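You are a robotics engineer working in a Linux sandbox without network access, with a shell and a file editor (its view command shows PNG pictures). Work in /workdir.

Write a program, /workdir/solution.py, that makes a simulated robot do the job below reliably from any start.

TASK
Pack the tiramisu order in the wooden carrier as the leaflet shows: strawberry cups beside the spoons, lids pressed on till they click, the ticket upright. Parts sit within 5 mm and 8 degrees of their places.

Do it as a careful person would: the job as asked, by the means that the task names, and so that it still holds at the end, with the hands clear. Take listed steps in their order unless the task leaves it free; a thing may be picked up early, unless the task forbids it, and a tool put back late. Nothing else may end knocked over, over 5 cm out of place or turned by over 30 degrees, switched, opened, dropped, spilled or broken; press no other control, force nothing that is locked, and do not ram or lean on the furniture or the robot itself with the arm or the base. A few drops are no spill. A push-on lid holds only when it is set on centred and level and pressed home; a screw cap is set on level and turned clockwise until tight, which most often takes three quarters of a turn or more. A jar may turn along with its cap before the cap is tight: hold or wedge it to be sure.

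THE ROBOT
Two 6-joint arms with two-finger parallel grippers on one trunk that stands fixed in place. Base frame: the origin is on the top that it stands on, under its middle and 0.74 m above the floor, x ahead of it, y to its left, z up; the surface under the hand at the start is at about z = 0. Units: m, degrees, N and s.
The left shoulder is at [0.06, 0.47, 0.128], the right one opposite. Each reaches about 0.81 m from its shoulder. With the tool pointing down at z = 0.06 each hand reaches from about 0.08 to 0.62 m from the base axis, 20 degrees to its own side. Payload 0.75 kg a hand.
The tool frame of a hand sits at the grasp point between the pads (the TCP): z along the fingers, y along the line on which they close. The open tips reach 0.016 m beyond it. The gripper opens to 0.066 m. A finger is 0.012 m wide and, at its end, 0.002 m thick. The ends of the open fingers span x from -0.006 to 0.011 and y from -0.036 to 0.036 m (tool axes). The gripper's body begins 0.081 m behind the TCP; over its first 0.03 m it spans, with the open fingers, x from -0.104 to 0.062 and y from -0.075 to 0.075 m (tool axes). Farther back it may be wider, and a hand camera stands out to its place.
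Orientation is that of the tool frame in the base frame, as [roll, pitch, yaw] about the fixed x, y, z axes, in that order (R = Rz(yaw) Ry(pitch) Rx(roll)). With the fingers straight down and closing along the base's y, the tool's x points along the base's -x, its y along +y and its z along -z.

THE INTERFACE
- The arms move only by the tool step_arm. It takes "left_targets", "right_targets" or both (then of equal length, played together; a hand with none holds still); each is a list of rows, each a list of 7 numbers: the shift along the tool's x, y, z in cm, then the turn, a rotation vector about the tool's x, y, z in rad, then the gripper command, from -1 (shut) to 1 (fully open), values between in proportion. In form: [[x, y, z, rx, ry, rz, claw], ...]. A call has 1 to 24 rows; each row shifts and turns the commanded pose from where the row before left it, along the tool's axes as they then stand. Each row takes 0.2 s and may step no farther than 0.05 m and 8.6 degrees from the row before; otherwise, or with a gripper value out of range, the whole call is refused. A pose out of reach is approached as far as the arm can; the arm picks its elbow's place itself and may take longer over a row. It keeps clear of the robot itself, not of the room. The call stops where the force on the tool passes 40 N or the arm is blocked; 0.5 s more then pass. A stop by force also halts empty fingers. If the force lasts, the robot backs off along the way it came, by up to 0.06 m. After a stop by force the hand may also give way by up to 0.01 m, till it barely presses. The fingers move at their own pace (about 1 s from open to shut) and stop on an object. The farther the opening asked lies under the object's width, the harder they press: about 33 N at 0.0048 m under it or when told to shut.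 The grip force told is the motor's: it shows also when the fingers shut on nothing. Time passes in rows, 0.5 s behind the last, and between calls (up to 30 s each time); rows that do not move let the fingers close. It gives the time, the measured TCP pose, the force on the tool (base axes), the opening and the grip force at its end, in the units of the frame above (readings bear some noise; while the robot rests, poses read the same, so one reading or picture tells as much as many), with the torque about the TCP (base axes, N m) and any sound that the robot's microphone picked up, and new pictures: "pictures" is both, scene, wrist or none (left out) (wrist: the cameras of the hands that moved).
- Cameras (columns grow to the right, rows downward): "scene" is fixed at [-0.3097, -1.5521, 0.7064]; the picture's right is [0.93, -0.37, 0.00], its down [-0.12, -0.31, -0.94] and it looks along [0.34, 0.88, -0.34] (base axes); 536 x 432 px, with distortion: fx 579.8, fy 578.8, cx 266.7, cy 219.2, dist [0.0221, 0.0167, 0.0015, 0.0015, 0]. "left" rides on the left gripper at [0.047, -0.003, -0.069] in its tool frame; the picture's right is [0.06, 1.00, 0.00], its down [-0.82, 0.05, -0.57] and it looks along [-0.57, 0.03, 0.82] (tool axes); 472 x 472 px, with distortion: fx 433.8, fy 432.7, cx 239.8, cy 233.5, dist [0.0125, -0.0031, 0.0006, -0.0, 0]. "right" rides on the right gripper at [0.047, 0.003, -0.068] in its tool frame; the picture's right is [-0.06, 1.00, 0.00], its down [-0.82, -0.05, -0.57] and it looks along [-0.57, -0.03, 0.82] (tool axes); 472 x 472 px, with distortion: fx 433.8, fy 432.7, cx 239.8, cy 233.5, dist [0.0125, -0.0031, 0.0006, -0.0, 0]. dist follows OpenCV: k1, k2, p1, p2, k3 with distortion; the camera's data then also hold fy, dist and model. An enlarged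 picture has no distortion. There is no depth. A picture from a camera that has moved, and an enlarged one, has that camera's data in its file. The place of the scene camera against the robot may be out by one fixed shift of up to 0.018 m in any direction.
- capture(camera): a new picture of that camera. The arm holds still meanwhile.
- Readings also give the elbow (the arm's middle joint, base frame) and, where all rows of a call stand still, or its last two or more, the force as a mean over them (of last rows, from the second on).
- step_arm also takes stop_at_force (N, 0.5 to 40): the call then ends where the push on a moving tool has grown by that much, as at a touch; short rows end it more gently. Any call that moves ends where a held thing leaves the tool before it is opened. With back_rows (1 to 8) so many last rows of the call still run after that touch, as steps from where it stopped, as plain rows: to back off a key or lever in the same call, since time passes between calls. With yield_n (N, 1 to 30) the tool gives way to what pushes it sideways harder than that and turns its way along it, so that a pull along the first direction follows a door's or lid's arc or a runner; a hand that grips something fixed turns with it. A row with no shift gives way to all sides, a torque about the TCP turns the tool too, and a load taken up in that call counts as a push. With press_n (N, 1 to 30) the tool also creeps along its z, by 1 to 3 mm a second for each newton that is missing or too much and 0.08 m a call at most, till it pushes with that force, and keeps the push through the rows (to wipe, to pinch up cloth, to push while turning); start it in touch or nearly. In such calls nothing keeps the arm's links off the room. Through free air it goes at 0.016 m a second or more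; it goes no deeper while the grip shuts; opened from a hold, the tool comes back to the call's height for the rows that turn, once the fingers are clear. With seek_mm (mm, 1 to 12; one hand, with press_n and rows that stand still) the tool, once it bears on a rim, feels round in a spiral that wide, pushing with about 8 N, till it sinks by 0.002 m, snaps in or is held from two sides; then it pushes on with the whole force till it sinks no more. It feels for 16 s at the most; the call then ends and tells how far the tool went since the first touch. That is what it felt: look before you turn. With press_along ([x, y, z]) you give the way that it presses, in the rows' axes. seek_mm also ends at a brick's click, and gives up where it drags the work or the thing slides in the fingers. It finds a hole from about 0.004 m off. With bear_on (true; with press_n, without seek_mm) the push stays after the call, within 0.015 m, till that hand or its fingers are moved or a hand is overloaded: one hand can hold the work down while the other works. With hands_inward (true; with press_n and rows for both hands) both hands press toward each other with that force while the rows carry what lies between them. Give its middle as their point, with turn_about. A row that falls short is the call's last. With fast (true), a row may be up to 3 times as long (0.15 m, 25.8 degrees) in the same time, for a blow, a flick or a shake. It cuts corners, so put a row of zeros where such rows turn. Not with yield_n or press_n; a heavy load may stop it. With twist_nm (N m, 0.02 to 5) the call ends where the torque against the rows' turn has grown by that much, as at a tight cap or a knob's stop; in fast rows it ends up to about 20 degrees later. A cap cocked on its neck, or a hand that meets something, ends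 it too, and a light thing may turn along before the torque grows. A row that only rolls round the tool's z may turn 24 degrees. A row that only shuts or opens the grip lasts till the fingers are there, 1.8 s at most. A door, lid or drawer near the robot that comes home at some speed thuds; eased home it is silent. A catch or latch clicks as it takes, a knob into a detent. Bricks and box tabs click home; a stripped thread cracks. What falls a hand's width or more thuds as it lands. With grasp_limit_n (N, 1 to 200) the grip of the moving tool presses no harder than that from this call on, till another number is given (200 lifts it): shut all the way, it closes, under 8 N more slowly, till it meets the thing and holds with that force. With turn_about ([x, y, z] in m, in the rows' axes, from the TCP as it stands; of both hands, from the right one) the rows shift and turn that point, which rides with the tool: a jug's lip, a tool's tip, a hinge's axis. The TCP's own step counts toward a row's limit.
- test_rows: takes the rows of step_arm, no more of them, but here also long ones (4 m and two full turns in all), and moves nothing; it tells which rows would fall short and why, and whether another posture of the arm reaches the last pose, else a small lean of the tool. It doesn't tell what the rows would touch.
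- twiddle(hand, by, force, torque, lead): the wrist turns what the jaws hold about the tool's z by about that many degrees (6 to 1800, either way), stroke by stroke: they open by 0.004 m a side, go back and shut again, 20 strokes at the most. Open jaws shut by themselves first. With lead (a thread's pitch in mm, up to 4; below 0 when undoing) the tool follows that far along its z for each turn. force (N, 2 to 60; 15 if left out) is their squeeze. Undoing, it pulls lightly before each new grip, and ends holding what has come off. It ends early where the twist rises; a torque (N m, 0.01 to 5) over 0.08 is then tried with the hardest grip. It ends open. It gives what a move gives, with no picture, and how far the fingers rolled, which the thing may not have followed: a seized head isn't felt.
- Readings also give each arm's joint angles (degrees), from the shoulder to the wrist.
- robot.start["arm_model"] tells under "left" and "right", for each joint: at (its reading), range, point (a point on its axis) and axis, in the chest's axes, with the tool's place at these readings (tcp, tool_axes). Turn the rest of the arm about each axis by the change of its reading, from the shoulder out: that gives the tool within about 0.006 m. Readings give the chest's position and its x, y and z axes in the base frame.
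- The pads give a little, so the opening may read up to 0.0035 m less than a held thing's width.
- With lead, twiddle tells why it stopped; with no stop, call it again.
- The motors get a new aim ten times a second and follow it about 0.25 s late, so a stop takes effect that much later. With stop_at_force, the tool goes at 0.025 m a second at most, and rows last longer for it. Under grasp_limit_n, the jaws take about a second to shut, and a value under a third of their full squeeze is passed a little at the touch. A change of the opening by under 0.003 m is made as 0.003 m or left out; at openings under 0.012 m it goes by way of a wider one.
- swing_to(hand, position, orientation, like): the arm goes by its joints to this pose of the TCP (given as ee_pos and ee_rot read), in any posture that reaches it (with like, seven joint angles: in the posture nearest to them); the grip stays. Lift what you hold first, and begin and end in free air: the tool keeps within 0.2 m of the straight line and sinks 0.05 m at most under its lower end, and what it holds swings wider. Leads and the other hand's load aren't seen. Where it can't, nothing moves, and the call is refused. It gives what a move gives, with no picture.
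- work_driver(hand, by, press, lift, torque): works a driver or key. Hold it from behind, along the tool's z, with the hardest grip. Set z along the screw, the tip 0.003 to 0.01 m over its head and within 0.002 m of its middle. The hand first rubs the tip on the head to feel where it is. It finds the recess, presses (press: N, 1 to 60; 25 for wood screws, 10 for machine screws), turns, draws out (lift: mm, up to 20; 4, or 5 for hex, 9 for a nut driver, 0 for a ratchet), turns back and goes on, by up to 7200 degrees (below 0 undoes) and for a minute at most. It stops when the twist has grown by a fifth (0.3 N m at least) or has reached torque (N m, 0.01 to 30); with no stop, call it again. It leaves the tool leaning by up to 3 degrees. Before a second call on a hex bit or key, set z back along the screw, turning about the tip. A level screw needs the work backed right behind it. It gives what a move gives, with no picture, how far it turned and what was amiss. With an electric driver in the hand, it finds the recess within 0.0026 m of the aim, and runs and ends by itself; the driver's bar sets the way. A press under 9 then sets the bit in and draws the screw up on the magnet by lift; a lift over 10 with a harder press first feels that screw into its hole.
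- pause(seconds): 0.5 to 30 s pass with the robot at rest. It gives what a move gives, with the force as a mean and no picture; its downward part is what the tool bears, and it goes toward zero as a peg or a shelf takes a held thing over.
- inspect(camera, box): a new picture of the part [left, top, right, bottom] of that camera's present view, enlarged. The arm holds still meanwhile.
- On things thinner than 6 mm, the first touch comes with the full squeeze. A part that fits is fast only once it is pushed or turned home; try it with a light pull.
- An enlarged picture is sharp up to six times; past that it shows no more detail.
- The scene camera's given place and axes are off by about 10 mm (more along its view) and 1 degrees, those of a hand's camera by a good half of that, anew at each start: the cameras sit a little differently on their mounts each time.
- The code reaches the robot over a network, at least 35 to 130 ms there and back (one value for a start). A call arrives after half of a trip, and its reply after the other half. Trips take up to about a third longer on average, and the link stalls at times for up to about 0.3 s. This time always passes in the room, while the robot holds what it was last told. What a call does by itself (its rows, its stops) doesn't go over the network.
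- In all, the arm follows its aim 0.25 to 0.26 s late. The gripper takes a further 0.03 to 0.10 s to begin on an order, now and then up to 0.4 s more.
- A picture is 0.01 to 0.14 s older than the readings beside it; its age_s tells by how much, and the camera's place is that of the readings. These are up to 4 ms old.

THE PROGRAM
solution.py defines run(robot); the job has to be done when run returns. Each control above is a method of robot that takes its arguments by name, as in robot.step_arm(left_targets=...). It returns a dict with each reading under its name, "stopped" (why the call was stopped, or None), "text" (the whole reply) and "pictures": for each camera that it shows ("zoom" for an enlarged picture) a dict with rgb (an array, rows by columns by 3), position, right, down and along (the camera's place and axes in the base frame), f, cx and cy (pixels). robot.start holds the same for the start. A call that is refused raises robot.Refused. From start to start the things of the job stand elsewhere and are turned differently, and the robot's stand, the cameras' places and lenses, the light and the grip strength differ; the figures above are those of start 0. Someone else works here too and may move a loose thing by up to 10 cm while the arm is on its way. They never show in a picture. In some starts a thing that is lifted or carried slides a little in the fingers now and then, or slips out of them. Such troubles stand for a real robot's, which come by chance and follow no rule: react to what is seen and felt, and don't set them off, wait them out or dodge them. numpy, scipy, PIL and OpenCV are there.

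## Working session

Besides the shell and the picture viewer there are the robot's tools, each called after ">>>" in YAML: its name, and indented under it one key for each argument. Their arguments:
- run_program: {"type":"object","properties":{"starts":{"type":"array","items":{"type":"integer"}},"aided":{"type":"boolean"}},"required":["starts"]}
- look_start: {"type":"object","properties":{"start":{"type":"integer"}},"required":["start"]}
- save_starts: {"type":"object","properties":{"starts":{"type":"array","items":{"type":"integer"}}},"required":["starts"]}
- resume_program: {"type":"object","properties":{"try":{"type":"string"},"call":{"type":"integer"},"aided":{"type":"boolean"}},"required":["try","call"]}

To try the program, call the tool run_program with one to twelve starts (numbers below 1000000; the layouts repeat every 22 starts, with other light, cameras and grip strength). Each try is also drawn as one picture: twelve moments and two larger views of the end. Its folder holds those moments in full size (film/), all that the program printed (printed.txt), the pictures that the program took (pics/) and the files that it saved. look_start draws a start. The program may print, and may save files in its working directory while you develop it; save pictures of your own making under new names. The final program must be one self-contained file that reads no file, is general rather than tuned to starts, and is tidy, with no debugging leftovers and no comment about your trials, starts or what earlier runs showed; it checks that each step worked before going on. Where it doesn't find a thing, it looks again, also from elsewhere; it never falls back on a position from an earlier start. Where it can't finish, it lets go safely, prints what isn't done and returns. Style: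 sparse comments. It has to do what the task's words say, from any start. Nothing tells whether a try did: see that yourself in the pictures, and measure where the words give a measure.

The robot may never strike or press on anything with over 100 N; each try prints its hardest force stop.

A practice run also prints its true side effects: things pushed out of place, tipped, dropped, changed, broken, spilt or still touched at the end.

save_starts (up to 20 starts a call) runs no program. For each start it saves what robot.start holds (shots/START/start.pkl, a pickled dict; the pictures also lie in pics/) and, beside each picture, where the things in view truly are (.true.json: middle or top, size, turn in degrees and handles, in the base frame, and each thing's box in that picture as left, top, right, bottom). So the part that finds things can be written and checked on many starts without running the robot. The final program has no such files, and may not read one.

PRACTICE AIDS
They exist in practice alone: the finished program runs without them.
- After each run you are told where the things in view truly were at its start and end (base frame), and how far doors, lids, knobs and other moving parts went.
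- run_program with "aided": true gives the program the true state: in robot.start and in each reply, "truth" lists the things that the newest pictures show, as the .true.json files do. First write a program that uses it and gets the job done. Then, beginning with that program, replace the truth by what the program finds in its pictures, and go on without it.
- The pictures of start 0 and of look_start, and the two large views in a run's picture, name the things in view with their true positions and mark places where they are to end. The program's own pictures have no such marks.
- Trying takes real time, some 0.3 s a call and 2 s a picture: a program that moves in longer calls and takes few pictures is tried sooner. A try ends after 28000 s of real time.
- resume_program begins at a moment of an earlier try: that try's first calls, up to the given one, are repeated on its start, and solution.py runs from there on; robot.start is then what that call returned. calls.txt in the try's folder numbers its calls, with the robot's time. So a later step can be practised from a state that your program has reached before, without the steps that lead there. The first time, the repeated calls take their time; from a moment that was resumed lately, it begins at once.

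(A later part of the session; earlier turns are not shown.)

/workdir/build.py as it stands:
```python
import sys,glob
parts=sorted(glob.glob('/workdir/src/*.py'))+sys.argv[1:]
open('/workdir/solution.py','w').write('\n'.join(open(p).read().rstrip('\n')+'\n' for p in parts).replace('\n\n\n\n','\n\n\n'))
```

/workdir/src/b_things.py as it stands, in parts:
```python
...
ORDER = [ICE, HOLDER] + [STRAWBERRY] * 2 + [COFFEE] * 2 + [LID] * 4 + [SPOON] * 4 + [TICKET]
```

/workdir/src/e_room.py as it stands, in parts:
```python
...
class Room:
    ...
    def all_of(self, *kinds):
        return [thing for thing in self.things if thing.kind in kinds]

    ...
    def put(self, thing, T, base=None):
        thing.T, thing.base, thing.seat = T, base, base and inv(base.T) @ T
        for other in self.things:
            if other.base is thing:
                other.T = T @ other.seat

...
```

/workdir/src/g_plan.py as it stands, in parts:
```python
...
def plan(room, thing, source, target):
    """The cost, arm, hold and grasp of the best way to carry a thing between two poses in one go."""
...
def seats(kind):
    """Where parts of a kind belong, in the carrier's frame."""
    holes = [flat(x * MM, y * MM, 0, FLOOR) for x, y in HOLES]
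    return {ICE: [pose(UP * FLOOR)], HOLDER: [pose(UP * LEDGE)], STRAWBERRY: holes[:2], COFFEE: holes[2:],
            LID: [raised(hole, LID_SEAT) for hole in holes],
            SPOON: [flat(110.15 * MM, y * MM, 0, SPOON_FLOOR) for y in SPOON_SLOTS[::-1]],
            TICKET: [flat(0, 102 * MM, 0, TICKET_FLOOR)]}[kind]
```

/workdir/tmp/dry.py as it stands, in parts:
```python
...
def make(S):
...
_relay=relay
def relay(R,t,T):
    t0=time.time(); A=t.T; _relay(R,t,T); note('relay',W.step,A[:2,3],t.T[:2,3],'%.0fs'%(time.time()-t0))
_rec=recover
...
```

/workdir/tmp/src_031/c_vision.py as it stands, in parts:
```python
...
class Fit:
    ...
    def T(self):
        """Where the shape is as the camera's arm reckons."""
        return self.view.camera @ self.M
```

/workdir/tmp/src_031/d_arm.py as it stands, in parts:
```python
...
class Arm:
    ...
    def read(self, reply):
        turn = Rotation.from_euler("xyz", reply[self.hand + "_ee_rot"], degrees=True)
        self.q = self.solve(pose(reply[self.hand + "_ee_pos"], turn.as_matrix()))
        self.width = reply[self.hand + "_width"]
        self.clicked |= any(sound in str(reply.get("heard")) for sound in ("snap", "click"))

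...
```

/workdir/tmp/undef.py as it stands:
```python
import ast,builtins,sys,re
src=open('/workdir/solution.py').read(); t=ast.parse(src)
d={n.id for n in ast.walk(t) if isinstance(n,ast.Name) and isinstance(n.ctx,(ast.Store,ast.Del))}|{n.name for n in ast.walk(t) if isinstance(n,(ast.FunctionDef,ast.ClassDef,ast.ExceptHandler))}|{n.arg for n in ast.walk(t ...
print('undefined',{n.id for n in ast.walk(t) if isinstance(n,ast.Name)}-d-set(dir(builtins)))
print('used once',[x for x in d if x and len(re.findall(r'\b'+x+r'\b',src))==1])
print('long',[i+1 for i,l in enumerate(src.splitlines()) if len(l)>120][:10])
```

```bash
cd /workdir && python3 build.py tmp/logger.py && python3 tmp/undef.py && rm -rf tmp/src_035 && cp -r src tmp/src_035 && export OMP_NUM_THREADS=1 && (timeout 500 python3 tmp/dry.py 0 3 12 60 72 101 > tmp/d1.txt 2>&1 & timeout 500 python3 tmp/dry.py 7 15 105 129 20 17 > tmp/d2.txt 2>&1; wait; cut -c1-200 tmp/d1.txt tmp/d2.txt)
```

```text
undefined set()
used once ['__getattr__']
long [1938, 1942, 1956, 1960, 1961, 1963, 1972, 1982, 1987, 1991]
0 (68s, 1988 rows, C 325,59,-90) l+0 l+0 r+16 r+0 l+0 r+24 r+16 r+0 r+32 r-24 l+40 l+32 l+24 l+16 l+8 |  
3 (75s, 1773 rows, C 290,-23,-88) l+0 l+8 r+0 r+0 r+8 r+0 r+0 r+0 r+8 r+0 l+40e l+40e l+32e l+32e l+24 |  
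12 (70s, 2044 rows, C 302,81,-98) l+0 l+0 r+16 r+8 l-16 l+32 r+16 r+8 r+40 r-24 l+24 l+16 l+8 l+0 l+0 |  
60 (39s, 1112 rows, C 280,147,-84) l+0 l+0 l+40 r+24 l+0 l+16 r-40 r+16 |  
    Traceback (most recent call last):
  File "/workdir/tmp/dry.py", line 119, in one
    try: run(None)
         ~~~^^^^^^
  File "/workdir/src/i_job.py", line 179, in run
    pack(room, *steps[0])
    ~~~~^^^^^^^^^^^^^^^^^
  File "/workdir/tmp/dry.py", line 96, in pack
    W.step=k.name[:3]+str(sum(t.base is R.carrier for t in R.all_of(k))); W.thing=None; _pack(R,k,s)
                                                                                        ~~~~~^^^^^^^
  File "/workdir/src/i_job.py", line 155, in pack
    relay(room, thing, carrier.T @ seat, cost)
    ~~~~~^^^^^^^^^^^^^^^^^^^^^^^^^^^^^^^^^^^^^
TypeError: relay() takes 3 positional arguments but 4 were given

72 (64s, 1918 rows, C 298,-14,-178) l+0 l+0 r+0 r+16 r+0 r+8 r+0 r+0 r-8 r-16 l+8 l+0 l+0 l+0 l+48e r+40e |  
    handover miss [-11.11   0.22  21.51]
101 (35s, 1130 rows, C 399,86,-99) l+0 l+0 l+24 r+16 l+0 l+40 r-32 r+16 |  
    Traceback (most recent call last):
  File "/workdir/tmp/dry.py", line 119, in one
    try: run(None)
         ~~~^^^^^^
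  File "/workdir/src/i_job.py", line 179, in run
    pack(room, *steps[0])
    ~~~~^^^^^^^^^^^^^^^^^
  File "/workdir/tmp/dry.py", line 96, in pack
    W.step=k.name[:3]+str(sum(t.base is R.carrier for t in R.all_of(k))); W.thing=None; _pack(R,k,s)
                                                                                        ~~~~~^^^^^^^
  File "/workdir/src/i_job.py", line 155, in pack
    relay(room, thing, carrier.T @ seat, cost)
    ~~~~~^^^^^^^^^^^^^^^^^^^^^^^^^^^^^^^^^^^^^
TypeError: relay() takes 3 positional arguments but 4 were given

7 (71s, 2036 rows, C 310,100,-92) l+16 l+0 r-32 r+8 l+24 l+16 r+24 r+8 r+48 r-32 l+16 l+8 l+0 l+0 l+0 |  
15 (65s, 1964 rows, C 383,44,79) l+0 l+0 r-32 r+48 r+8 r+16 r+32 r+40 r+8 r-24 l+0 l+0 l+0 l+0 l+0 |  
105 (66s, 1938 rows, C 388,-14,177) l-16 l-24 r+0 r+16 r+8 r+24 r+0 r+16 r+8 r-24 l+16 l+8 l+0 l+0 l+48e r+40e |  
    handover miss [-11.25   0.64  20.76]
129 (40s, 1295 rows, C 350,122,-131) l-8 l+0 r+24 r-40 l+16 l+32 r+24 r+32 r+40 |  
    Traceback (most recent call last):
  File "/workdir/tmp/dry.py", line 119, in one
    try: run(None)
         ~~~^^^^^^
  File "/workdir/src/i_job.py", line 179, in run
    pack(room, *steps[0])
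    ~~~~^^^^^^^^^^^^^^^^^
  File "/workdir/tmp/dry.py", line 96, in pack
    W.step=k.name[:3]+str(sum(t.base is R.carrier for t in R.all_of(k))); W.thing=None; _pack(R,k,s)
                                                                                        ~~~~~^^^^^^^
  File "/workdir/src/i_job.py", line 155, in pack
    relay(room, thing, carrier.T @ seat, cost)
    ~~~~~^^^^^^^^^^^^^^^^^^^^^^^^^^^^^^^^^^^^^
TypeError: relay() takes 3 positional arguments but 4 were given

20 (68s, 1836 rows, C 254,-16,-93) l+0 l+0 r+0 r+0 r+8 r+8 r+0 r+0 r+8 r+0 l+32e l+32e l+24e l+24e l+16 |  
17 (45s, 1235 rows, C 405,-13,-94) l+16 l+24 r+8 r+0 r+32 r+16 r+8 r+0 r+24 r-24 |  
    Traceback (most recent call last):
  File "/workdir/tmp/dry.py", line 119, in one
    try: run(None)
         ~~~^^^^^^
  File "/workdir/src/i_job.py", line 179, in run
    pack(room, *steps[0])
    ~~~~^^^^^^^^^^^^^^^^^
  File "/workdir/tmp/dry.py", line 96, in pack
    W.step=k.name[:3]+str(sum(t.base is R.carrier for t in R.all_of(k))); W.thing=None; _pack(R,k,s)
                                                                                        ~~~~~^^^^^^^
  File "/workdir/src/i_job.py", line 155, in pack
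    relay(room, thing, carrier.T @ seat, cost)
    ~~~~~^^^^^^^^^^^^^^^^^^^^^^^^^^^^^^^^^^^^^
TypeError: relay() takes 3 positional arguments but 4 were given
```

```bash
cd /workdir && grep -n "relay" tmp/dry.py && sed -i 's/def relay(R,t,T):/def relay(R,t,T,c):/; s/_relay(R,t,T)/_relay(R,t,T,c)/' tmp/dry.py && grep -n "relay" tmp/dry.py; sed -n 92,125p tmp/dry.py
```

```text
97:_relay=relay
98:def relay(R,t,T):
99:    t0=time.time(); A=t.T; _relay(R,t,T); note('relay',W.step,A[:2,3],t.T[:2,3],'%.0fs'%(time.time()-t0))
97:_relay=relay
98:def relay(R,t,T,c):
99:    t0=time.time(); A=t.T; _relay(R,t,T,c); note('relay',W.step,A[:2,3],t.T[:2,3],'%.0fs'%(time.time()-t0))
    try: _pick(R,a,t,h,g)
    finally: W.hold=None
_pack=pack
def pack(R,k,s):
    W.step=k.name[:3]+str(sum(t.base is R.carrier for t in R.all_of(k))); W.thing=None; _pack(R,k,s)
_relay=relay
def relay(R,t,T,c):
    t0=time.time(); A=t.T; _relay(R,t,T,c); note('relay',W.step,A[:2,3],t.T[:2,3],'%.0fs'%(time.time()-t0))
_rec=recover
def recover(R,seat,tr): note('TROUBLE',W.step,tr); _rec(R,seat,tr)
_watch=watch
def watch(R,a,*x,**k):
    r=_watch(R,a,*x,**k)
    if not r and sys._getframe(1).f_code.co_name=='onlook': note('no onlook',W.step)
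    return r
_sight=sight
def sight(R,v,t,T,cov,doubt=None):
    f=_sight(R,v,t,T,cov,doubt)
    if VERB and '-f' in sys.argv:
        M=v.true[t]; e=inv(M)@f.M; c=v.camera
        print('      ',sys._getframe(1).f_code.co_name,v.arm.hand[0],t.kind.name[:6],f.count,e[:3,3]*1e3,np.sqrt(np.diag(f.cov))[:3]*1e3,'eye',(inv(M)[:3,3]*1e3).round())
    return f
_Room=Room
def one(S):
    global Room
    t0=time.time(); Room=_Room; R=make(S); Room=lambda robot:R; out=[]
    G['print']=lambda *a: (note(*a) if str(a[0]).startswith(('Stopped','Not conf','The ')) else __builtins__.print(*a))
    try: run(None)
    except Exception: note(traceback.format_exc())
    del G['print']
    return '%d (%.0fs, %d rows, C %.0f,%.0f,%.0f) %s | %s %s'%(S,time.time()-t0,W.rows,*R.carrier.T[:2,3]*1e3,yaw_of(R.carrier.T)/DEG,' '.join(W.picks),' '.join('%s%.1f'%e for e in W.errs if e[1]>.75),''.join('\n    '+n for n in W.notes))
if __name__=='__main__':
    L=[s for a in sys.argv[1:] if a[0]!='-' for s in (range(int(a.split('-')[0]),int(a.split('-')[1])+1) if '-' in a else [int(a)])]
    if len(L)==1: print(one(L[0]))
```

```bash
cd /workdir && sed -i "s/note('relay',W.step,A/note('relay %.1f'%c,W.step,A/" tmp/dry.py && export OMP_NUM_THREADS=1 && cat > tmp/costs.py <<'E'
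src=open('/workdir/tmp/dry.py').read().split("if __name__")[0]; exec(src)
for S in range(22):
    R=make(S); out=[]
    for kind in dict.fromkeys(ORDER):
        for seat in seats(kind):
            th=[t for t in R.all_of(kind) if t.base is not R.carrier]; c,t=min(((plan(R,t,t.T,R.carrier.T@seat)[0],t) for t in th),key=lambda x:x[0])
            if c>1.6: out.append('%s%.1f'%(kind.name[:3],c))
            R.put(t,R.carrier.T@seat,R.carrier)
    print(S,*out,end=' | ',flush=True)
E
timeout 550 python3 tmp/costs.py & timeout 500 python3 tmp/dry.py 17 > tmp/d1.txt 2>&1;  timeout 500 python3 tmp/dry.py 60 >> tmp/d1.txt 2>&1; wait; echo; cut -c1-200 tmp/d1.txt
```

```text
0 | 1 | 2 | 3 spo1.8 spo1.8 spo1.8 | 4 | 5 | 6 | 7 | 8 | 9 | 10 spo1.7 spo1.7 spo1.7 | 11 | 12 | 13 | 14 | 15 | 16 | 17 spoinf spo2.4 spo1.9 spo1.8 | 18 spo1.8 spo1.8 spo1.8 | 19 | 20 spo1.8 spo1.7 spo1.7 | 21 | 
17 (33s, 1902 rows, C 405,-13,-94) l+16 l+24 r+8 r+0 r+32 r+16 r+8 r+0 r+24 r-24 l+40e r+0 l+48e l+48e l+40e l-48 |  
    relay inf spo0 [0.5  0.24] [ 0.34 -0.12] 3s
60 (46s, 2082 rows, C 280,147,-84) l+0 l+0 l+40 r+24 l+0 l+16 r-40 r+16 r-8 l+0 r+40 l+0 l+0 l+0 l+0 l+0 |  
    relay inf lid2 [ 0.28 -0.29] [ 0.14 -0.  ] 15s
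```

>>> run_program:
  starts: [66,67,68,69,70,71,72,73,74,75,76,77]
  aided: true

```text
start 66: the program ran to its end; ended at 1288 s after 960 calls; force stops 0; side effects: none; picture: runs/035_start66/film.png
truly, at the start (base frame, m): wooden dessert carrier middle [0.331, 0.049, 0.02], turned -90.0 degrees; ice pack middle [0.249, 0.537, 0.012], turned -105.0 degrees; card pot holder middle [0.279, 0.31, 0.029], turned 170.0 degrees; coffee tiramisu cup middle [0.163, -0.015, 0.03], turned 14.0 degrees; strawberry tiramisu cup middle [0.238, -0.121, 0.03], turned 66.0 degrees; coffee tiramisu cup middle [0.345, -0.115, 0.03], turned -39.0 degrees; strawberry tiramisu cup middle [0.335, -0.212, 0.03], turned -148.0 degrees; wooden dessert spoon middle [0.502, 0.465, 0.053], turned -90.0 degrees; wooden dessert spoon middle [0.502, 0.425, 0.053], turned -90.0 degrees; wooden dessert spoon middle [0.497, 0.385, 0.053], turned -90.0 degrees; wooden dessert spoon middle [0.502, 0.345, 0.053], turned -90.0 degrees; order ticket middle [0.501, 0.265, 0.049], turned -90.0 degrees; domed lid middle [0.193, -0.303, 0.008], turned 133.0 degrees; domed lid middle [0.433, -0.426, 0.008], turned -30.0 degrees; domed lid middle [0.444, -0.147, 0.008], turned -82.0 degrees; domed lid middle [0.469, -0.259, 0.008], turned -108.0 degrees
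truly, at the end (base frame, m): wooden dessert carrier middle [0.331, 0.049, 0.02], turned -89.0 degrees; card pot holder middle [0.326, 0.059, 0.06], turned 91.0 degrees; strawberry tiramisu cup middle [0.278, 0.017, 0.035], turned 37.0 degrees; coffee tiramisu cup middle [0.279, 0.101, 0.035], turned -55.0 degrees; strawberry tiramisu cup middle [0.374, 0.019, 0.035], turned 168.0 degrees; wooden dessert spoon middle [0.307, -0.053, 0.055], turned -89.0 degrees; wooden dessert spoon middle [0.266, -0.053, 0.055], turned -89.0 degrees; wooden dessert spoon middle [0.347, -0.052, 0.055], turned -89.0 degrees; wooden dessert spoon middle [0.383, -0.052, 0.055], turned -89.0 degrees; order ticket middle [0.427, 0.058, 0.063], turned -89.0 degrees; domed lid middle [0.279, 0.101, 0.066], turned -148.0 degrees; domed lid middle [0.371, 0.102, 0.066], turned 37.0 degrees; domed lid middle [0.278, 0.017, 0.066], turned -82.0 degrees; domed lid middle [0.374, 0.019, 0.066], turned -122.0 degrees

start 67: the program ran to its end; ended at 1084 s after 767 calls; force stops 0; side effects: none; picture: runs/035_start67/film.png
truly, at the start (base frame, m): wooden dessert carrier middle [0.36, 0.069, 0.02], turned -175.0 degrees; ice pack middle [0.267, 0.539, 0.012], turned -97.0 degrees; card pot holder middle [0.27, 0.315, 0.029], turned -103.0 degrees; coffee tiramisu cup middle [0.14, -0.035, 0.03], turned -154.0 degrees; strawberry tiramisu cup middle [0.187, -0.237, 0.03], turned 122.0 degrees; coffee tiramisu cup middle [0.331, -0.115, 0.03], turned 14.0 degrees; strawberry tiramisu cup middle [0.304, -0.22, 0.03], turned 91.0 degrees; wooden dessert spoon middle [0.502, 0.425, 0.053], turned -90.0 degrees; wooden dessert spoon middle [0.497, 0.385, 0.053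], turned -90.0 degrees; wooden dessert spoon middle [0.502, 0.345, 0.053], turned -90.0 degrees; order ticket middle [0.501, 0.265, 0.049], turned -90.0 degrees; domed lid middle [0.24, -0.373, 0.008], turned 111.0 degrees; domed lid middle [0.367, -0.368, 0.008], turned 106.0 degrees; domed lid middle [0.447, -0.129, 0.008], turned 115.0 degrees; domed lid middle [0.422, -0.229, 0.008], turned -13.0 degrees; leaflet middle [0.634, 0.006, 0.133], turned -91.0 degrees
truly, at the end (base frame, m): wooden dessert carrier middle [0.36, 0.069, 0.02], turned -175.0 degrees; ice pack middle [0.369, 0.077, 0.017], turned -175.0 degrees; card pot holder middle [0.369, 0.077, 0.06], turned 5.0 degrees; coffee tiramisu cup middle [0.416, 0.034, 0.035], turned -118.0 degrees; strawberry tiramisu cup middle [0.323, 0.122, 0.035], turned 126.0 degrees; strawberry tiramisu cup middle [0.331, 0.027, 0.035], turned 111.0 degrees; wooden dessert spoon middle [0.266, 0.005, 0.055], turned -175.0 degrees; wooden dessert spoon middle [0.262, 0.045, 0.055], turned -175.0 degrees; wooden dessert spoon middle [0.259, 0.085, 0.055], turned -175.0 degrees; order ticket middle [0.379, -0.024, 0.063], turned -175.0 degrees; domed lid middle [0.331, 0.027, 0.066], turned 146.0 degrees; domed lid middle [0.323, 0.122, 0.066], turned -166.0 degrees; domed lid middle [0.416, 0.034, 0.066], turned -9.0 degrees; bread tray middle [0.255, -0.81, 0.015], turned -90.0 degrees

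start 68: the program ran to its end; ended at 1156 s after 860 calls; force stops 0; side effects: none; picture: runs/035_start68/film.png
truly, at the start (base frame, m): wooden dessert carrier middle [0.347, 0.07, 0.02], turned -90.0 degrees; ice pack middle [0.292, 0.588, 0.012], turned 2.0 degrees; card pot holder middle [0.281, 0.342, 0.029], turned -69.0 degrees; coffee tiramisu cup middle [0.295, -0.092, 0.03], turned -135.0 degrees; strawberry tiramisu cup middle [0.171, -0.188, 0.03], turned 94.0 degrees; coffee tiramisu cup middle [0.387, -0.12, 0.03], turned -125.0 degrees; strawberry tiramisu cup middle [0.25, -0.215, 0.03], turned -124.0 degrees; wooden dessert spoon middle [0.503, 0.465, 0.053], turned -90.0 degrees; wooden dessert spoon middle [0.503, 0.425, 0.053], turned -90.0 degrees; wooden dessert spoon middle [0.497, 0.385, 0.053], turned -90.0 degrees; wooden dessert spoon middle [0.503, 0.345, 0.053], turned -90.0 degrees; order ticket middle [0.502, 0.265, 0.049], turned -90.0 degrees; domed lid middle [0.196, -0.367, 0.008], turned 55.0 degrees; domed lid middle [0.327, -0.422, 0.008], turned 140.0 degrees; domed lid middle [0.468, -0.123, 0.008], turned -77.0 degrees; domed lid middle [0.38, -0.3, 0.008], turned -4.0 degrees
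truly, at the end (base frame, m): wooden dessert carrier middle [0.347, 0.07, 0.02], turned -90.0 degrees; card pot holder middle [0.34, 0.08, 0.06], turned -90.0 degrees; coffee tiramisu cup middle [0.388, 0.124, 0.035], turned -75.0 degrees; strawberry tiramisu cup middle [0.389, 0.04, 0.035], turned -42.0 degrees; coffee tiramisu cup middle [0.294, 0.122, 0.035], turned -154.0 degrees; strawberry tiramisu cup middle [0.29, 0.038, 0.035], turned -140.0 degrees; wooden dessert spoon middle [0.363, -0.03, 0.055], turned -90.0 degrees; wooden dessert spoon middle [0.323, -0.03, 0.055], turned -90.0 degrees; wooden dessert spoon middle [0.403, -0.03, 0.055], turned -90.0 degrees; wooden dessert spoon middle [0.282, -0.03, 0.055], turned -90.0 degrees; order ticket middle [0.443, 0.08, 0.063], turned -90.0 degrees; domed lid middle [0.294, 0.122, 0.066], turned -110.0 degrees; domed lid middle [0.388, 0.124, 0.066], turned 126.0 degrees; domed lid middle [0.389, 0.04, 0.066], turned -107.0 degrees; domed lid middle [0.29, 0.038, 0.066], turned 25.0 degrees; bread tray middle [0.255, -0.81, 0.015], turned -90.0 degrees

start 69: the program ran to its end; ended at 1181 s after 851 calls; force stops 0; side effects: none; picture: runs/035_start69/film.png
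truly, at the start (base frame, m): wooden dessert carrier middle [0.297, -0.032, 0.02], turned -88.0 degrees; ice pack middle [0.266, 0.441, 0.012], turned 152.0 degrees; card pot holder middle [0.215, 0.226, 0.029], turned 64.0 degrees; coffee tiramisu cup middle [0.072, -0.297, 0.03], turned 131.0 degrees; strawberry tiramisu cup middle [0.204, -0.402, 0.03], turned 117.0 degrees; coffee tiramisu cup middle [0.122, -0.089, 0.03], turned -38.0 degrees; strawberry tiramisu cup middle [0.197, -0.259, 0.03], turned -157.0 degrees; wooden dessert spoon middle [0.403, 0.365, 0.053], turned -90.0 degrees; wooden dessert spoon middle [0.403, 0.325, 0.053], turned -90.0 degrees; wooden dessert spoon middle [0.397, 0.285, 0.053], turned -90.0 degrees; wooden dessert spoon middle [0.403, 0.245, 0.053], turned -90.0 degrees; order ticket middle [0.402, 0.165, 0.049], turned -90.0 degrees; domed lid middle [0.218, -0.501, 0.008], turned 44.0 degrees; domed lid middle [0.413, -0.431, 0.008], turned -118.0 degrees; domed lid middle [0.373, -0.224, 0.008], turned -60.0 degrees; domed lid middle [0.361, -0.344, 0.008], turned -78.0 degrees
truly, at the end (base frame, m): wooden dessert carrier middle [0.297, -0.032, 0.02], turned -88.0 degrees; ice pack middle [0.289, -0.023, 0.017], turned 93.0 degrees; card pot holder middle [0.289, -0.022, 0.06], turned 92.0 degrees; strawberry tiramisu cup middle [0.241, -0.067, 0.035], turned 120.0 degrees; coffee tiramisu cup middle [0.241, 0.017, 0.035], turned 22.0 degrees; strawberry tiramisu cup middle [0.337, -0.063, 0.035], turned 161.0 degrees; wooden dessert spoon middle [0.235, -0.135, 0.055], turned -87.0 degrees; wooden dessert spoon middle [0.277, -0.132, 0.055], turned -88.0 degrees; order ticket middle [0.393, -0.018, 0.063], turned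 -88.0 degrees; domed lid middle [0.241, 0.017, 0.066], turned 32.0 degrees; domed lid middle [0.336, 0.023, 0.066], turned -71.0 degrees; domed lid middle [0.337, -0.063, 0.066], turned -73.0 degrees; domed lid middle [0.241, -0.067, 0.066], turned -62.0 degrees

start 70: the program ran to its end; ended at 1117 s after 820 calls; force stops 0; side effects: none; picture: runs/035_start70/film.png
truly, at the start (base frame, m): wooden dessert carrier middle [0.261, 0.065, 0.02], turned 150.0 degrees; ice pack middle [0.4, 0.549, 0.012], turned -124.0 degrees; card pot holder middle [0.358, 0.335, 0.029], turned -93.0 degrees; coffee tiramisu cup middle [0.281, -0.172, 0.03], turned 110.0 degrees; strawberry tiramisu cup middle [0.191, -0.209, 0.03], turned 34.0 degrees; coffee tiramisu cup middle [0.38, -0.139, 0.03], turned -16.0 degrees; strawberry tiramisu cup middle [0.379, -0.244, 0.03], turned 12.0 degrees; wooden dessert spoon middle [0.503, 0.465, 0.053], turned -90.0 degrees; wooden dessert spoon middle [0.503, 0.425, 0.053], turned -90.0 degrees; wooden dessert spoon middle [0.497, 0.385, 0.053], turned -90.0 degrees; wooden dessert spoon middle [0.503, 0.345, 0.053], turned -90.0 degrees; order ticket middle [0.502, 0.265, 0.049], turned -90.0 degrees; domed lid middle [0.183, -0.366, 0.008], turned -7.0 degrees; domed lid middle [0.385, -0.353, 0.008], turned 87.0 degrees; domed lid middle [0.468, -0.106, 0.008], turned -124.0 degrees; domed lid middle [0.478, -0.218, 0.008], turned -90.0 degrees
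truly, at the end (base frame, m): wooden dessert carrier middle [0.261, 0.066, 0.02], turned 150.0 degrees; ice pack middle [0.274, 0.066, 0.017], turned 151.0 degrees; card pot holder middle [0.273, 0.068, 0.06], turned -30.0 degrees; coffee tiramisu cup middle [0.335, 0.088, 0.035], turned 110.0 degrees; strawberry tiramisu cup middle [0.212, 0.046, 0.035], turned 48.0 degrees; coffee tiramisu cup middle [0.286, 0.004, 0.035], turned -1.0 degrees; wooden dessert spoon middle [0.147, 0.067, 0.055], turned 151.0 degrees; wooden dessert spoon middle [0.167, 0.102, 0.055], turned 151.0 degrees; wooden dessert spoon middle [0.189, 0.141, 0.055], turned 150.0 degrees; wooden dessert spoon middle [0.208, 0.175, 0.055], turned 151.0 degrees; order ticket middle [0.223, -0.021, 0.063], turned 150.0 degrees; domed lid middle [0.335, 0.088, 0.066], turned 165.0 degrees; domed lid middle [0.286, 0.004, 0.066], turned 131.0 degrees; domed lid middle [0.212, 0.046, 0.066], turned -81.0 degrees; domed lid middle [0.261, 0.132, 0.066], turned -44.0 degrees

start 71: the program ran to its end; ended at 1113 s after 845 calls; force stops 0; side effects: none; picture: runs/035_start71/film.png
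truly, at the start (base frame, m): wooden dessert carrier middle [0.294, 0.089, 0.02], turned 101.0 degrees; ice pack middle [0.373, 0.597, 0.012], turned 128.0 degrees; card pot holder middle [0.285, 0.364, 0.029], turned -139.0 degrees; coffee tiramisu cup middle [0.185, -0.124, 0.03], turned 108.0 degrees; strawberry tiramisu cup middle [0.269, -0.167, 0.03], turned -69.0 degrees; coffee tiramisu cup middle [0.367, -0.131, 0.03], turned 0.0 degrees; strawberry tiramisu cup middle [0.376, -0.219, 0.03], turned 52.0 degrees; wooden dessert spoon middle [0.503, 0.465, 0.053], turned -90.0 degrees; wooden dessert spoon middle [0.503, 0.425, 0.053], turned -90.0 degrees; wooden dessert spoon middle [0.497, 0.385, 0.053], turned -90.0 degrees; wooden dessert spoon middle [0.503, 0.345, 0.053], turned -90.0 degrees; order ticket middle [0.502, 0.265, 0.049], turned -90.0 degrees; domed lid middle [0.158, -0.286, 0.008], turned -85.0 degrees; domed lid middle [0.274, -0.385, 0.008], turned 158.0 degrees; domed lid middle [0.454, -0.115, 0.008], turned -84.0 degrees; domed lid middle [0.471, -0.243, 0.008], turned -123.0 degrees
truly, at the end (base frame, m): wooden dessert carrier middle [0.294, 0.09, 0.02], turned 101.0 degrees; ice pack middle [0.302, 0.08, 0.017], turned 101.0 degrees; card pot holder middle [0.303, 0.083, 0.06], turned 101.0 degrees; coffee tiramisu cup middle [0.263, 0.031, 0.035], turned -4.0 degrees; strawberry tiramisu cup middle [0.248, 0.116, 0.035], turned 49.0 degrees; wooden dessert spoon middle [0.225, 0.177, 0.055], turned -79.0 degrees; wooden dessert spoon middle [0.343, 0.201, 0.055], turned -79.0 degrees; order ticket middle [0.205, 0.063, 0.063], turned 101.0 degrees; domed lid middle [0.263, 0.031, 0.066], turned -105.0 degrees; domed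 lid middle [0.36, 0.051, 0.066], turned -179.0 degrees; domed lid middle [0.248, 0.116, 0.066], turned -74.0 degrees; bread tray middle [0.255, -0.81, 0.015], turned -90.0 degrees

start 72: the program ran to its end; ended at 1068 s after 813 calls; force stops 0; side effects: none; picture: runs/035_start72/film.png
truly, at the start (base frame, m): wooden dessert carrier middle [0.311, 0.013, 0.02], turned 45.0 degrees; ice pack middle [0.352, 0.523, 0.012], turned -145.0 degrees; card pot holder middle [0.25, 0.328, 0.029], turned 115.0 degrees; coffee tiramisu cup middle [0.238, -0.181, 0.03], turned -97.0 degrees; strawberry tiramisu cup middle [0.084, -0.15, 0.03], turned 135.0 degrees; coffee tiramisu cup middle [0.32, -0.185, 0.03], turned -10.0 degrees; strawberry tiramisu cup middle [0.295, -0.312, 0.03], turned 106.0 degrees; wooden dessert spoon middle [0.453, 0.415, 0.053], turned -90.0 degrees; wooden dessert spoon middle [0.453, 0.375, 0.053], turned -90.0 degrees; wooden dessert spoon middle [0.447, 0.335, 0.053], turned -90.0 degrees; wooden dessert spoon middle [0.453, 0.295, 0.053], turned -90.0 degrees; order ticket middle [0.452, 0.215, 0.049], turned -90.0 degrees; domed lid middle [0.429, -0.19, 0.008], turned -80.0 degrees; domed lid middle [0.415, -0.309, 0.008], turned -8.0 degrees; leaflet middle [0.589, -0.078, 0.133], turned -91.0 degrees
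truly, at the end (base frame, m): wooden dessert carrier middle [0.311, 0.013, 0.02], turned 45.0 degrees; ice pack middle [0.31, 0.001, 0.017], turned 45.0 degrees; card pot holder middle [0.31, 0.002, 0.06], turned 45.0 degrees; strawberry tiramisu cup middle [0.373, -0.003, 0.035], turned 148.0 degrees; strawberry tiramisu cup middle [0.306, 0.067, 0.035], turned -179.0 degrees; wooden dessert spoon middle [0.346, 0.119, 0.055], turned -135.0 degrees; wooden dessert spoon middle [0.374, 0.092, 0.055], turned -135.0 degrees; wooden dessert spoon middle [0.399, 0.066, 0.055], turned -135.0 degrees; wooden dessert spoon middle [0.43, 0.034, 0.055], turned -135.0 degrees; order ticket middle [0.235, 0.076, 0.062], turned 45.0 degrees; domed lid middle [0.247, 0.005, 0.066], turned 150.0 degrees; domed lid middle [0.315, -0.062, 0.066], turned 62.0 degrees; domed lid middle [0.373, -0.003, 0.066], turned -5.0 degrees; domed lid middle [0.306, 0.067, 0.066], turned 52.0 degrees

start 73: the program ran to its end; ended at 1106 s after 802 calls; force stops 0; side effects: none; picture: runs/035_start73/film.png
truly, at the start (base frame, m): wooden dessert carrier middle [0.316, 0.09, 0.02], turned -92.0 degrees; ice pack middle [0.474, 0.524, 0.012], turned -176.0 degrees; card pot holder middle [0.254, 0.366, 0.029], turned 178.0 degrees; coffee tiramisu cup middle [0.263, -0.105, 0.03], turned 74.0 degrees; coffee tiramisu cup middle [0.377, -0.075, 0.03], turned -38.0 degrees; strawberry tiramisu cup middle [0.29, -0.191, 0.03], turned 42.0 degrees; wooden dessert spoon middle [0.502, 0.465, 0.053], turned -90.0 degrees; wooden dessert spoon middle [0.502, 0.425, 0.053], turned -90.0 degrees; wooden dessert spoon middle [0.497, 0.385, 0.053], turned -90.0 degrees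; wooden dessert spoon middle [0.502, 0.345, 0.053], turned -90.0 degrees; order ticket middle [0.501, 0.265, 0.049], turned -90.0 degrees; domed lid middle [0.122, -0.318, 0.008], turned -135.0 degrees; domed lid middle [0.433, -0.328, 0.008], turned 5.0 degrees; domed lid middle [0.474, -0.068, 0.008], turned 89.0 degrees; domed lid middle [0.429, -0.219, 0.008], turned 174.0 degrees; leaflet middle [0.628, 0.012, 0.133], turned -92.0 degrees
truly, at the end (base frame, m): wooden dessert carrier middle [0.316, 0.09, 0.02], turned -92.0 degrees; card pot holder middle [0.31, 0.101, 0.06], turned 88.0 degrees; coffee tiramisu cup middle [0.263, 0.145, 0.035], turned 102.0 degrees; strawberry tiramisu cup middle [0.259, 0.061, 0.035], turned 123.0 degrees; coffee tiramisu cup middle [0.36, 0.14, 0.035], turned 19.0 degrees; strawberry tiramisu cup middle [0.358, 0.058, 0.035], turned -65.0 degrees; wooden dessert spoon middle [0.368, -0.013, 0.055], turned -92.0 degrees; wooden dessert spoon middle [0.323, -0.01, 0.055], turned -92.0 degrees; wooden dessert spoon middle [0.284, -0.008, 0.055], turned -92.0 degrees; wooden dessert spoon middle [0.243, -0.007, 0.055], turned -92.0 degrees; order ticket middle [0.411, 0.096, 0.063], turned -92.0 degrees; domed lid middle [0.263, 0.145, 0.066], turned 44.0 degrees; domed lid middle [0.36, 0.14, 0.066], turned 62.0 degrees; domed lid middle [0.358, 0.058, 0.066], turned 57.0 degrees; domed lid middle [0.259, 0.061, 0.066], turned -158.0 degrees; bread tray middle [0.255, -0.81, 0.015], turned -90.0 degrees

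start 74: the program ran to its end; ended at 545 s after 349 calls; force stops 0; side effects: none; picture: runs/035_start74/film.png
truly, at the start (base frame, m): wooden dessert carrier middle [0.319, 0.066, 0.02], turned -84.0 degrees; ice pack middle [0.279, 0.535, 0.012], turned 113.0 degrees; card pot holder middle [0.254, 0.306, 0.029], turned -94.0 degrees; coffee tiramisu cup middle [0.134, -0.011, 0.03], turned -67.0 degrees; strawberry tiramisu cup middle [0.128, -0.147, 0.03], turned -24.0 degrees; coffee tiramisu cup middle [0.227, -0.124, 0.03], turned 32.0 degrees; strawberry tiramisu cup middle [0.326, -0.119, 0.03], turned 17.0 degrees; wooden dessert spoon middle [0.453, 0.465, 0.053], turned -90.0 degrees; wooden dessert spoon middle [0.453, 0.425, 0.053], turned -90.0 degrees; wooden dessert spoon middle [0.447, 0.385, 0.053], turned -90.0 degrees; wooden dessert spoon middle [0.453, 0.345, 0.053], turned -90.0 degrees; order ticket middle [0.452, 0.265, 0.049], turned -90.0 degrees; domed lid middle [0.177, -0.285, 0.008], turned -130.0 degrees; domed lid middle [0.335, -0.424, 0.008], turned -36.0 degrees; domed lid middle [0.425, -0.139, 0.008], turned 172.0 degrees; domed lid middle [0.396, -0.313, 0.008], turned -174.0 degrees
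truly, at the end (base frame, m): wooden dessert carrier middle [0.319, 0.067, 0.02], turned -84.0 degrees; ice pack middle [0.311, 0.075, 0.017], turned 96.0 degrees; card pot holder middle [0.31, 0.076, 0.06], turned -84.0 degrees; coffee tiramisu cup middle [0.353, 0.124, 0.035], turned -65.0 degrees; strawberry tiramisu cup middle [0.266, 0.029, 0.035], turned -63.0 degrees; coffee tiramisu cup middle [0.284, -0.129, 0.023], turned 39.0 degrees; wooden dessert spoon middle [0.453, 0.465, 0.053], turned -90.0 degrees; wooden dessert spoon middle [0.453, 0.425, 0.053], turned -90.0 degrees; wooden dessert spoon middle [0.447, 0.385, 0.053], turned -90.0 degrees; wooden dessert spoon middle [0.453, 0.345, 0.053], turned -90.0 degrees; order ticket middle [0.452, 0.265, 0.049], turned -90.0 degrees; domed lid middle [0.177, -0.285, 0.008], turned -130.0 degrees; domed lid middle [0.335, -0.424, 0.008], turned -36.0 degrees; domed lid middle [0.425, -0.139, 0.008], turned 172.0 degrees; domed lid middle [0.396, -0.313, 0.008], turned -174.0 degrees; bread tray middle [0.205, -0.81, 0.015], turned -90.0 degrees
Stopped, as the coffee cup isn't found. Not packed: coffee cup, lid, lid, lid, lid, spoon, spoon, spoon, spoon, ticket.

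start 75: the program ran to its end; ended at 1079 s after 784 calls; force stops 0; side effects: none; picture: runs/035_start75/film.png
truly, at the start (base frame, m): wooden dessert carrier middle [0.321, 0.073, 0.02], turned 178.0 degrees; ice pack middle [0.406, 0.521, 0.012], turned 122.0 degrees; card pot holder middle [0.318, 0.297, 0.029], turned -82.0 degrees; coffee tiramisu cup middle [0.231, -0.09, 0.03], turned 154.0 degrees; strawberry tiramisu cup middle [0.143, -0.165, 0.03], turned 62.0 degrees; coffee tiramisu cup middle [0.347, -0.148, 0.03], turned 6.0 degrees; strawberry tiramisu cup middle [0.308, -0.291, 0.03], turned 128.0 degrees; wooden dessert spoon middle [0.503, 0.465, 0.053], turned -90.0 degrees; wooden dessert spoon middle [0.503, 0.425, 0.053], turned -90.0 degrees; wooden dessert spoon middle [0.497, 0.385, 0.053], turned -90.0 degrees; wooden dessert spoon middle [0.503, 0.345, 0.053], turned -90.0 degrees; order ticket middle [0.502, 0.265, 0.049], turned -90.0 degrees; domed lid middle [0.151, -0.348, 0.008], turned 98.0 degrees; domed lid middle [0.363, -0.391, 0.008], turned 12.0 degrees; domed lid middle [0.457, -0.107, 0.008], turned -111.0 degrees; domed lid middle [0.464, -0.271, 0.008], turned 72.0 degrees
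truly, at the end (base frame, m): wooden dessert carrier middle [0.322, 0.073, 0.02], turned 178.0 degrees; ice pack middle [0.331, 0.079, 0.017], turned 178.0 degrees; card pot holder middle [0.331, 0.081, 0.06], turned -2.0 degrees; coffee tiramisu cup middle [0.374, 0.127, 0.035], turned 151.0 degrees; strawberry tiramisu cup middle [0.289, 0.034, 0.035], turned 60.0 degrees; coffee tiramisu cup middle [0.372, 0.032, 0.035], turned 34.0 degrees; wooden dessert spoon middle [0.22, 0.025, 0.055], turned 178.0 degrees; wooden dessert spoon middle [0.221, 0.065, 0.055], turned 178.0 degrees; wooden dessert spoon middle [0.223, 0.106, 0.055], turned 178.0 degrees; wooden dessert spoon middle [0.223, 0.145, 0.055], turned 178.0 degrees; order ticket middle [0.329, -0.022, 0.063], turned 178.0 degrees; domed lid middle [0.374, 0.127, 0.066], turned -68.0 degrees; domed lid middle [0.289, 0.034, 0.066], turned 50.0 degrees; domed lid middle [0.372, 0.032, 0.066], turned 102.0 degrees; bread tray middle [0.255, -0.81, 0.015], turned -90.0 degrees

start 76: the program ran to its end; ended at 1114 s after 818 calls; force stops 0; side effects: none; picture: runs/035_start76/film.png
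truly, at the start (base frame, m): wooden dessert carrier middle [0.319, -0.011, 0.02], turned -91.0 degrees; ice pack middle [0.488, 0.473, 0.012], turned 12.0 degrees; card pot holder middle [0.251, 0.264, 0.029], turned 180.0 degrees; coffee tiramisu cup middle [0.109, -0.093, 0.03], turned -162.0 degrees; strawberry tiramisu cup middle [0.268, -0.292, 0.03], turned 105.0 degrees; coffee tiramisu cup middle [0.352, -0.233, 0.03], turned -84.0 degrees; strawberry tiramisu cup middle [0.355, -0.379, 0.03], turned -117.0 degrees; wooden dessert spoon middle [0.502, 0.365, 0.053], turned -90.0 degrees; wooden dessert spoon middle [0.502, 0.325, 0.053], turned -90.0 degrees; wooden dessert spoon middle [0.497, 0.285, 0.053], turned -90.0 degrees; wooden dessert spoon middle [0.503, 0.245, 0.053], turned -90.0 degrees; order ticket middle [0.502, 0.165, 0.049], turned -90.0 degrees; domed lid middle [0.25, -0.413, 0.008], turned -74.0 degrees; domed lid middle [0.325, -0.529, 0.008], turned 36.0 degrees; domed lid middle [0.478, -0.218, 0.008], turned -106.0 degrees; domed lid middle [0.443, -0.327, 0.008], turned 148.0 degrees
truly, at the end (base frame, m): wooden dessert carrier middle [0.319, -0.011, 0.02], turned -91.0 degrees; card pot holder middle [0.311, 0.0, 0.06], turned 89.0 degrees; coffee tiramisu cup middle [0.264, 0.044, 0.035], turned 123.0 degrees; strawberry tiramisu cup middle [0.358, -0.043, 0.035], turned 72.0 degrees; strawberry tiramisu cup middle [0.262, -0.04, 0.035], turned -104.0 degrees; wooden dessert spoon middle [0.252, -0.11, 0.055], turned -91.0 degrees; wooden dessert spoon middle [0.372, -0.112, 0.055], turned -91.0 degrees; wooden dessert spoon middle [0.292, -0.112, 0.055], turned -91.0 degrees; wooden dessert spoon middle [0.333,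 -0.111, 0.055], turned -91.0 degrees; order ticket middle [0.415, -0.004, 0.063], turned -90.0 degrees; domed lid middle [0.358, -0.043, 0.066], turned -61.0 degrees; domed lid middle [0.262, -0.04, 0.066], turned 94.0 degrees; domed lid middle [0.361, 0.041, 0.066], turned -92.0 degrees; domed lid middle [0.264, 0.044, 0.066], turned 163.0 degrees

start 77: the program ran to its end; ended at 1058 s after 771 calls; force stops 0; side effects: none; picture: runs/035_start77/film.png
truly, at the start (base frame, m): wooden dessert carrier middle [0.313, 0.079, 0.02], turned -88.0 degrees; ice pack middle [0.295, 0.536, 0.012], turned 32.0 degrees; card pot holder middle [0.314, 0.343, 0.029], turned -68.0 degrees; coffee tiramisu cup middle [0.194, -0.116, 0.03], turned -59.0 degrees; strawberry tiramisu cup middle [0.073, -0.227, 0.03], turned 42.0 degrees; coffee tiramisu cup middle [0.311, -0.129, 0.03], turned 49.0 degrees; strawberry tiramisu cup middle [0.374, -0.229, 0.03], turned -19.0 degrees; wooden dessert spoon middle [0.503, 0.465, 0.053], turned -90.0 degrees; wooden dessert spoon middle [0.503, 0.425, 0.053], turned -90.0 degrees; wooden dessert spoon middle [0.497, 0.385, 0.053], turned -90.0 degrees; wooden dessert spoon middle [0.503, 0.345, 0.053], turned -90.0 degrees; order ticket middle [0.502, 0.265, 0.049], turned -90.0 degrees; domed lid middle [0.197, -0.294, 0.008], turned 154.0 degrees; domed lid middle [0.295, -0.356, 0.008], turned 145.0 degrees; domed lid middle [0.421, -0.131, 0.008], turned 6.0 degrees; domed lid middle [0.445, -0.321, 0.008], turned -158.0 degrees
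truly, at the end (base frame, m): wooden dessert carrier middle [0.313, 0.08, 0.02], turned -88.0 degrees; card pot holder middle [0.306, 0.09, 0.06], turned -87.0 degrees; coffee tiramisu cup middle [0.353, 0.135, 0.035], turned 19.0 degrees; strawberry tiramisu cup middle [0.357, 0.051, 0.035], turned 60.0 degrees; coffee tiramisu cup middle [0.256, 0.128, 0.035], turned 84.0 degrees; strawberry tiramisu cup middle [0.259, 0.047, 0.035], turned -17.0 degrees; wooden dessert spoon middle [0.372, -0.017, 0.055], turned -88.0 degrees; wooden dessert spoon middle [0.327, -0.019, 0.055], turned -88.0 degrees; wooden dessert spoon middle [0.288, -0.022, 0.055], turned -88.0 degrees; wooden dessert spoon middle [0.248, -0.021, 0.055], turned -88.0 degrees; order ticket middle [0.405, 0.093, 0.062], turned -88.0 degrees; domed lid middle [0.256, 0.128, 0.066], turned -37.0 degrees; domed lid middle [0.259, 0.047, 0.066], turned 163.0 degrees; domed lid middle [0.357, 0.051, 0.066], turned -21.0 degrees; domed lid middle [0.353, 0.135, 0.066], turned 178.0 degrees; bread tray middle [0.255, -0.81, 0.015], turned -90.0 degrees
```

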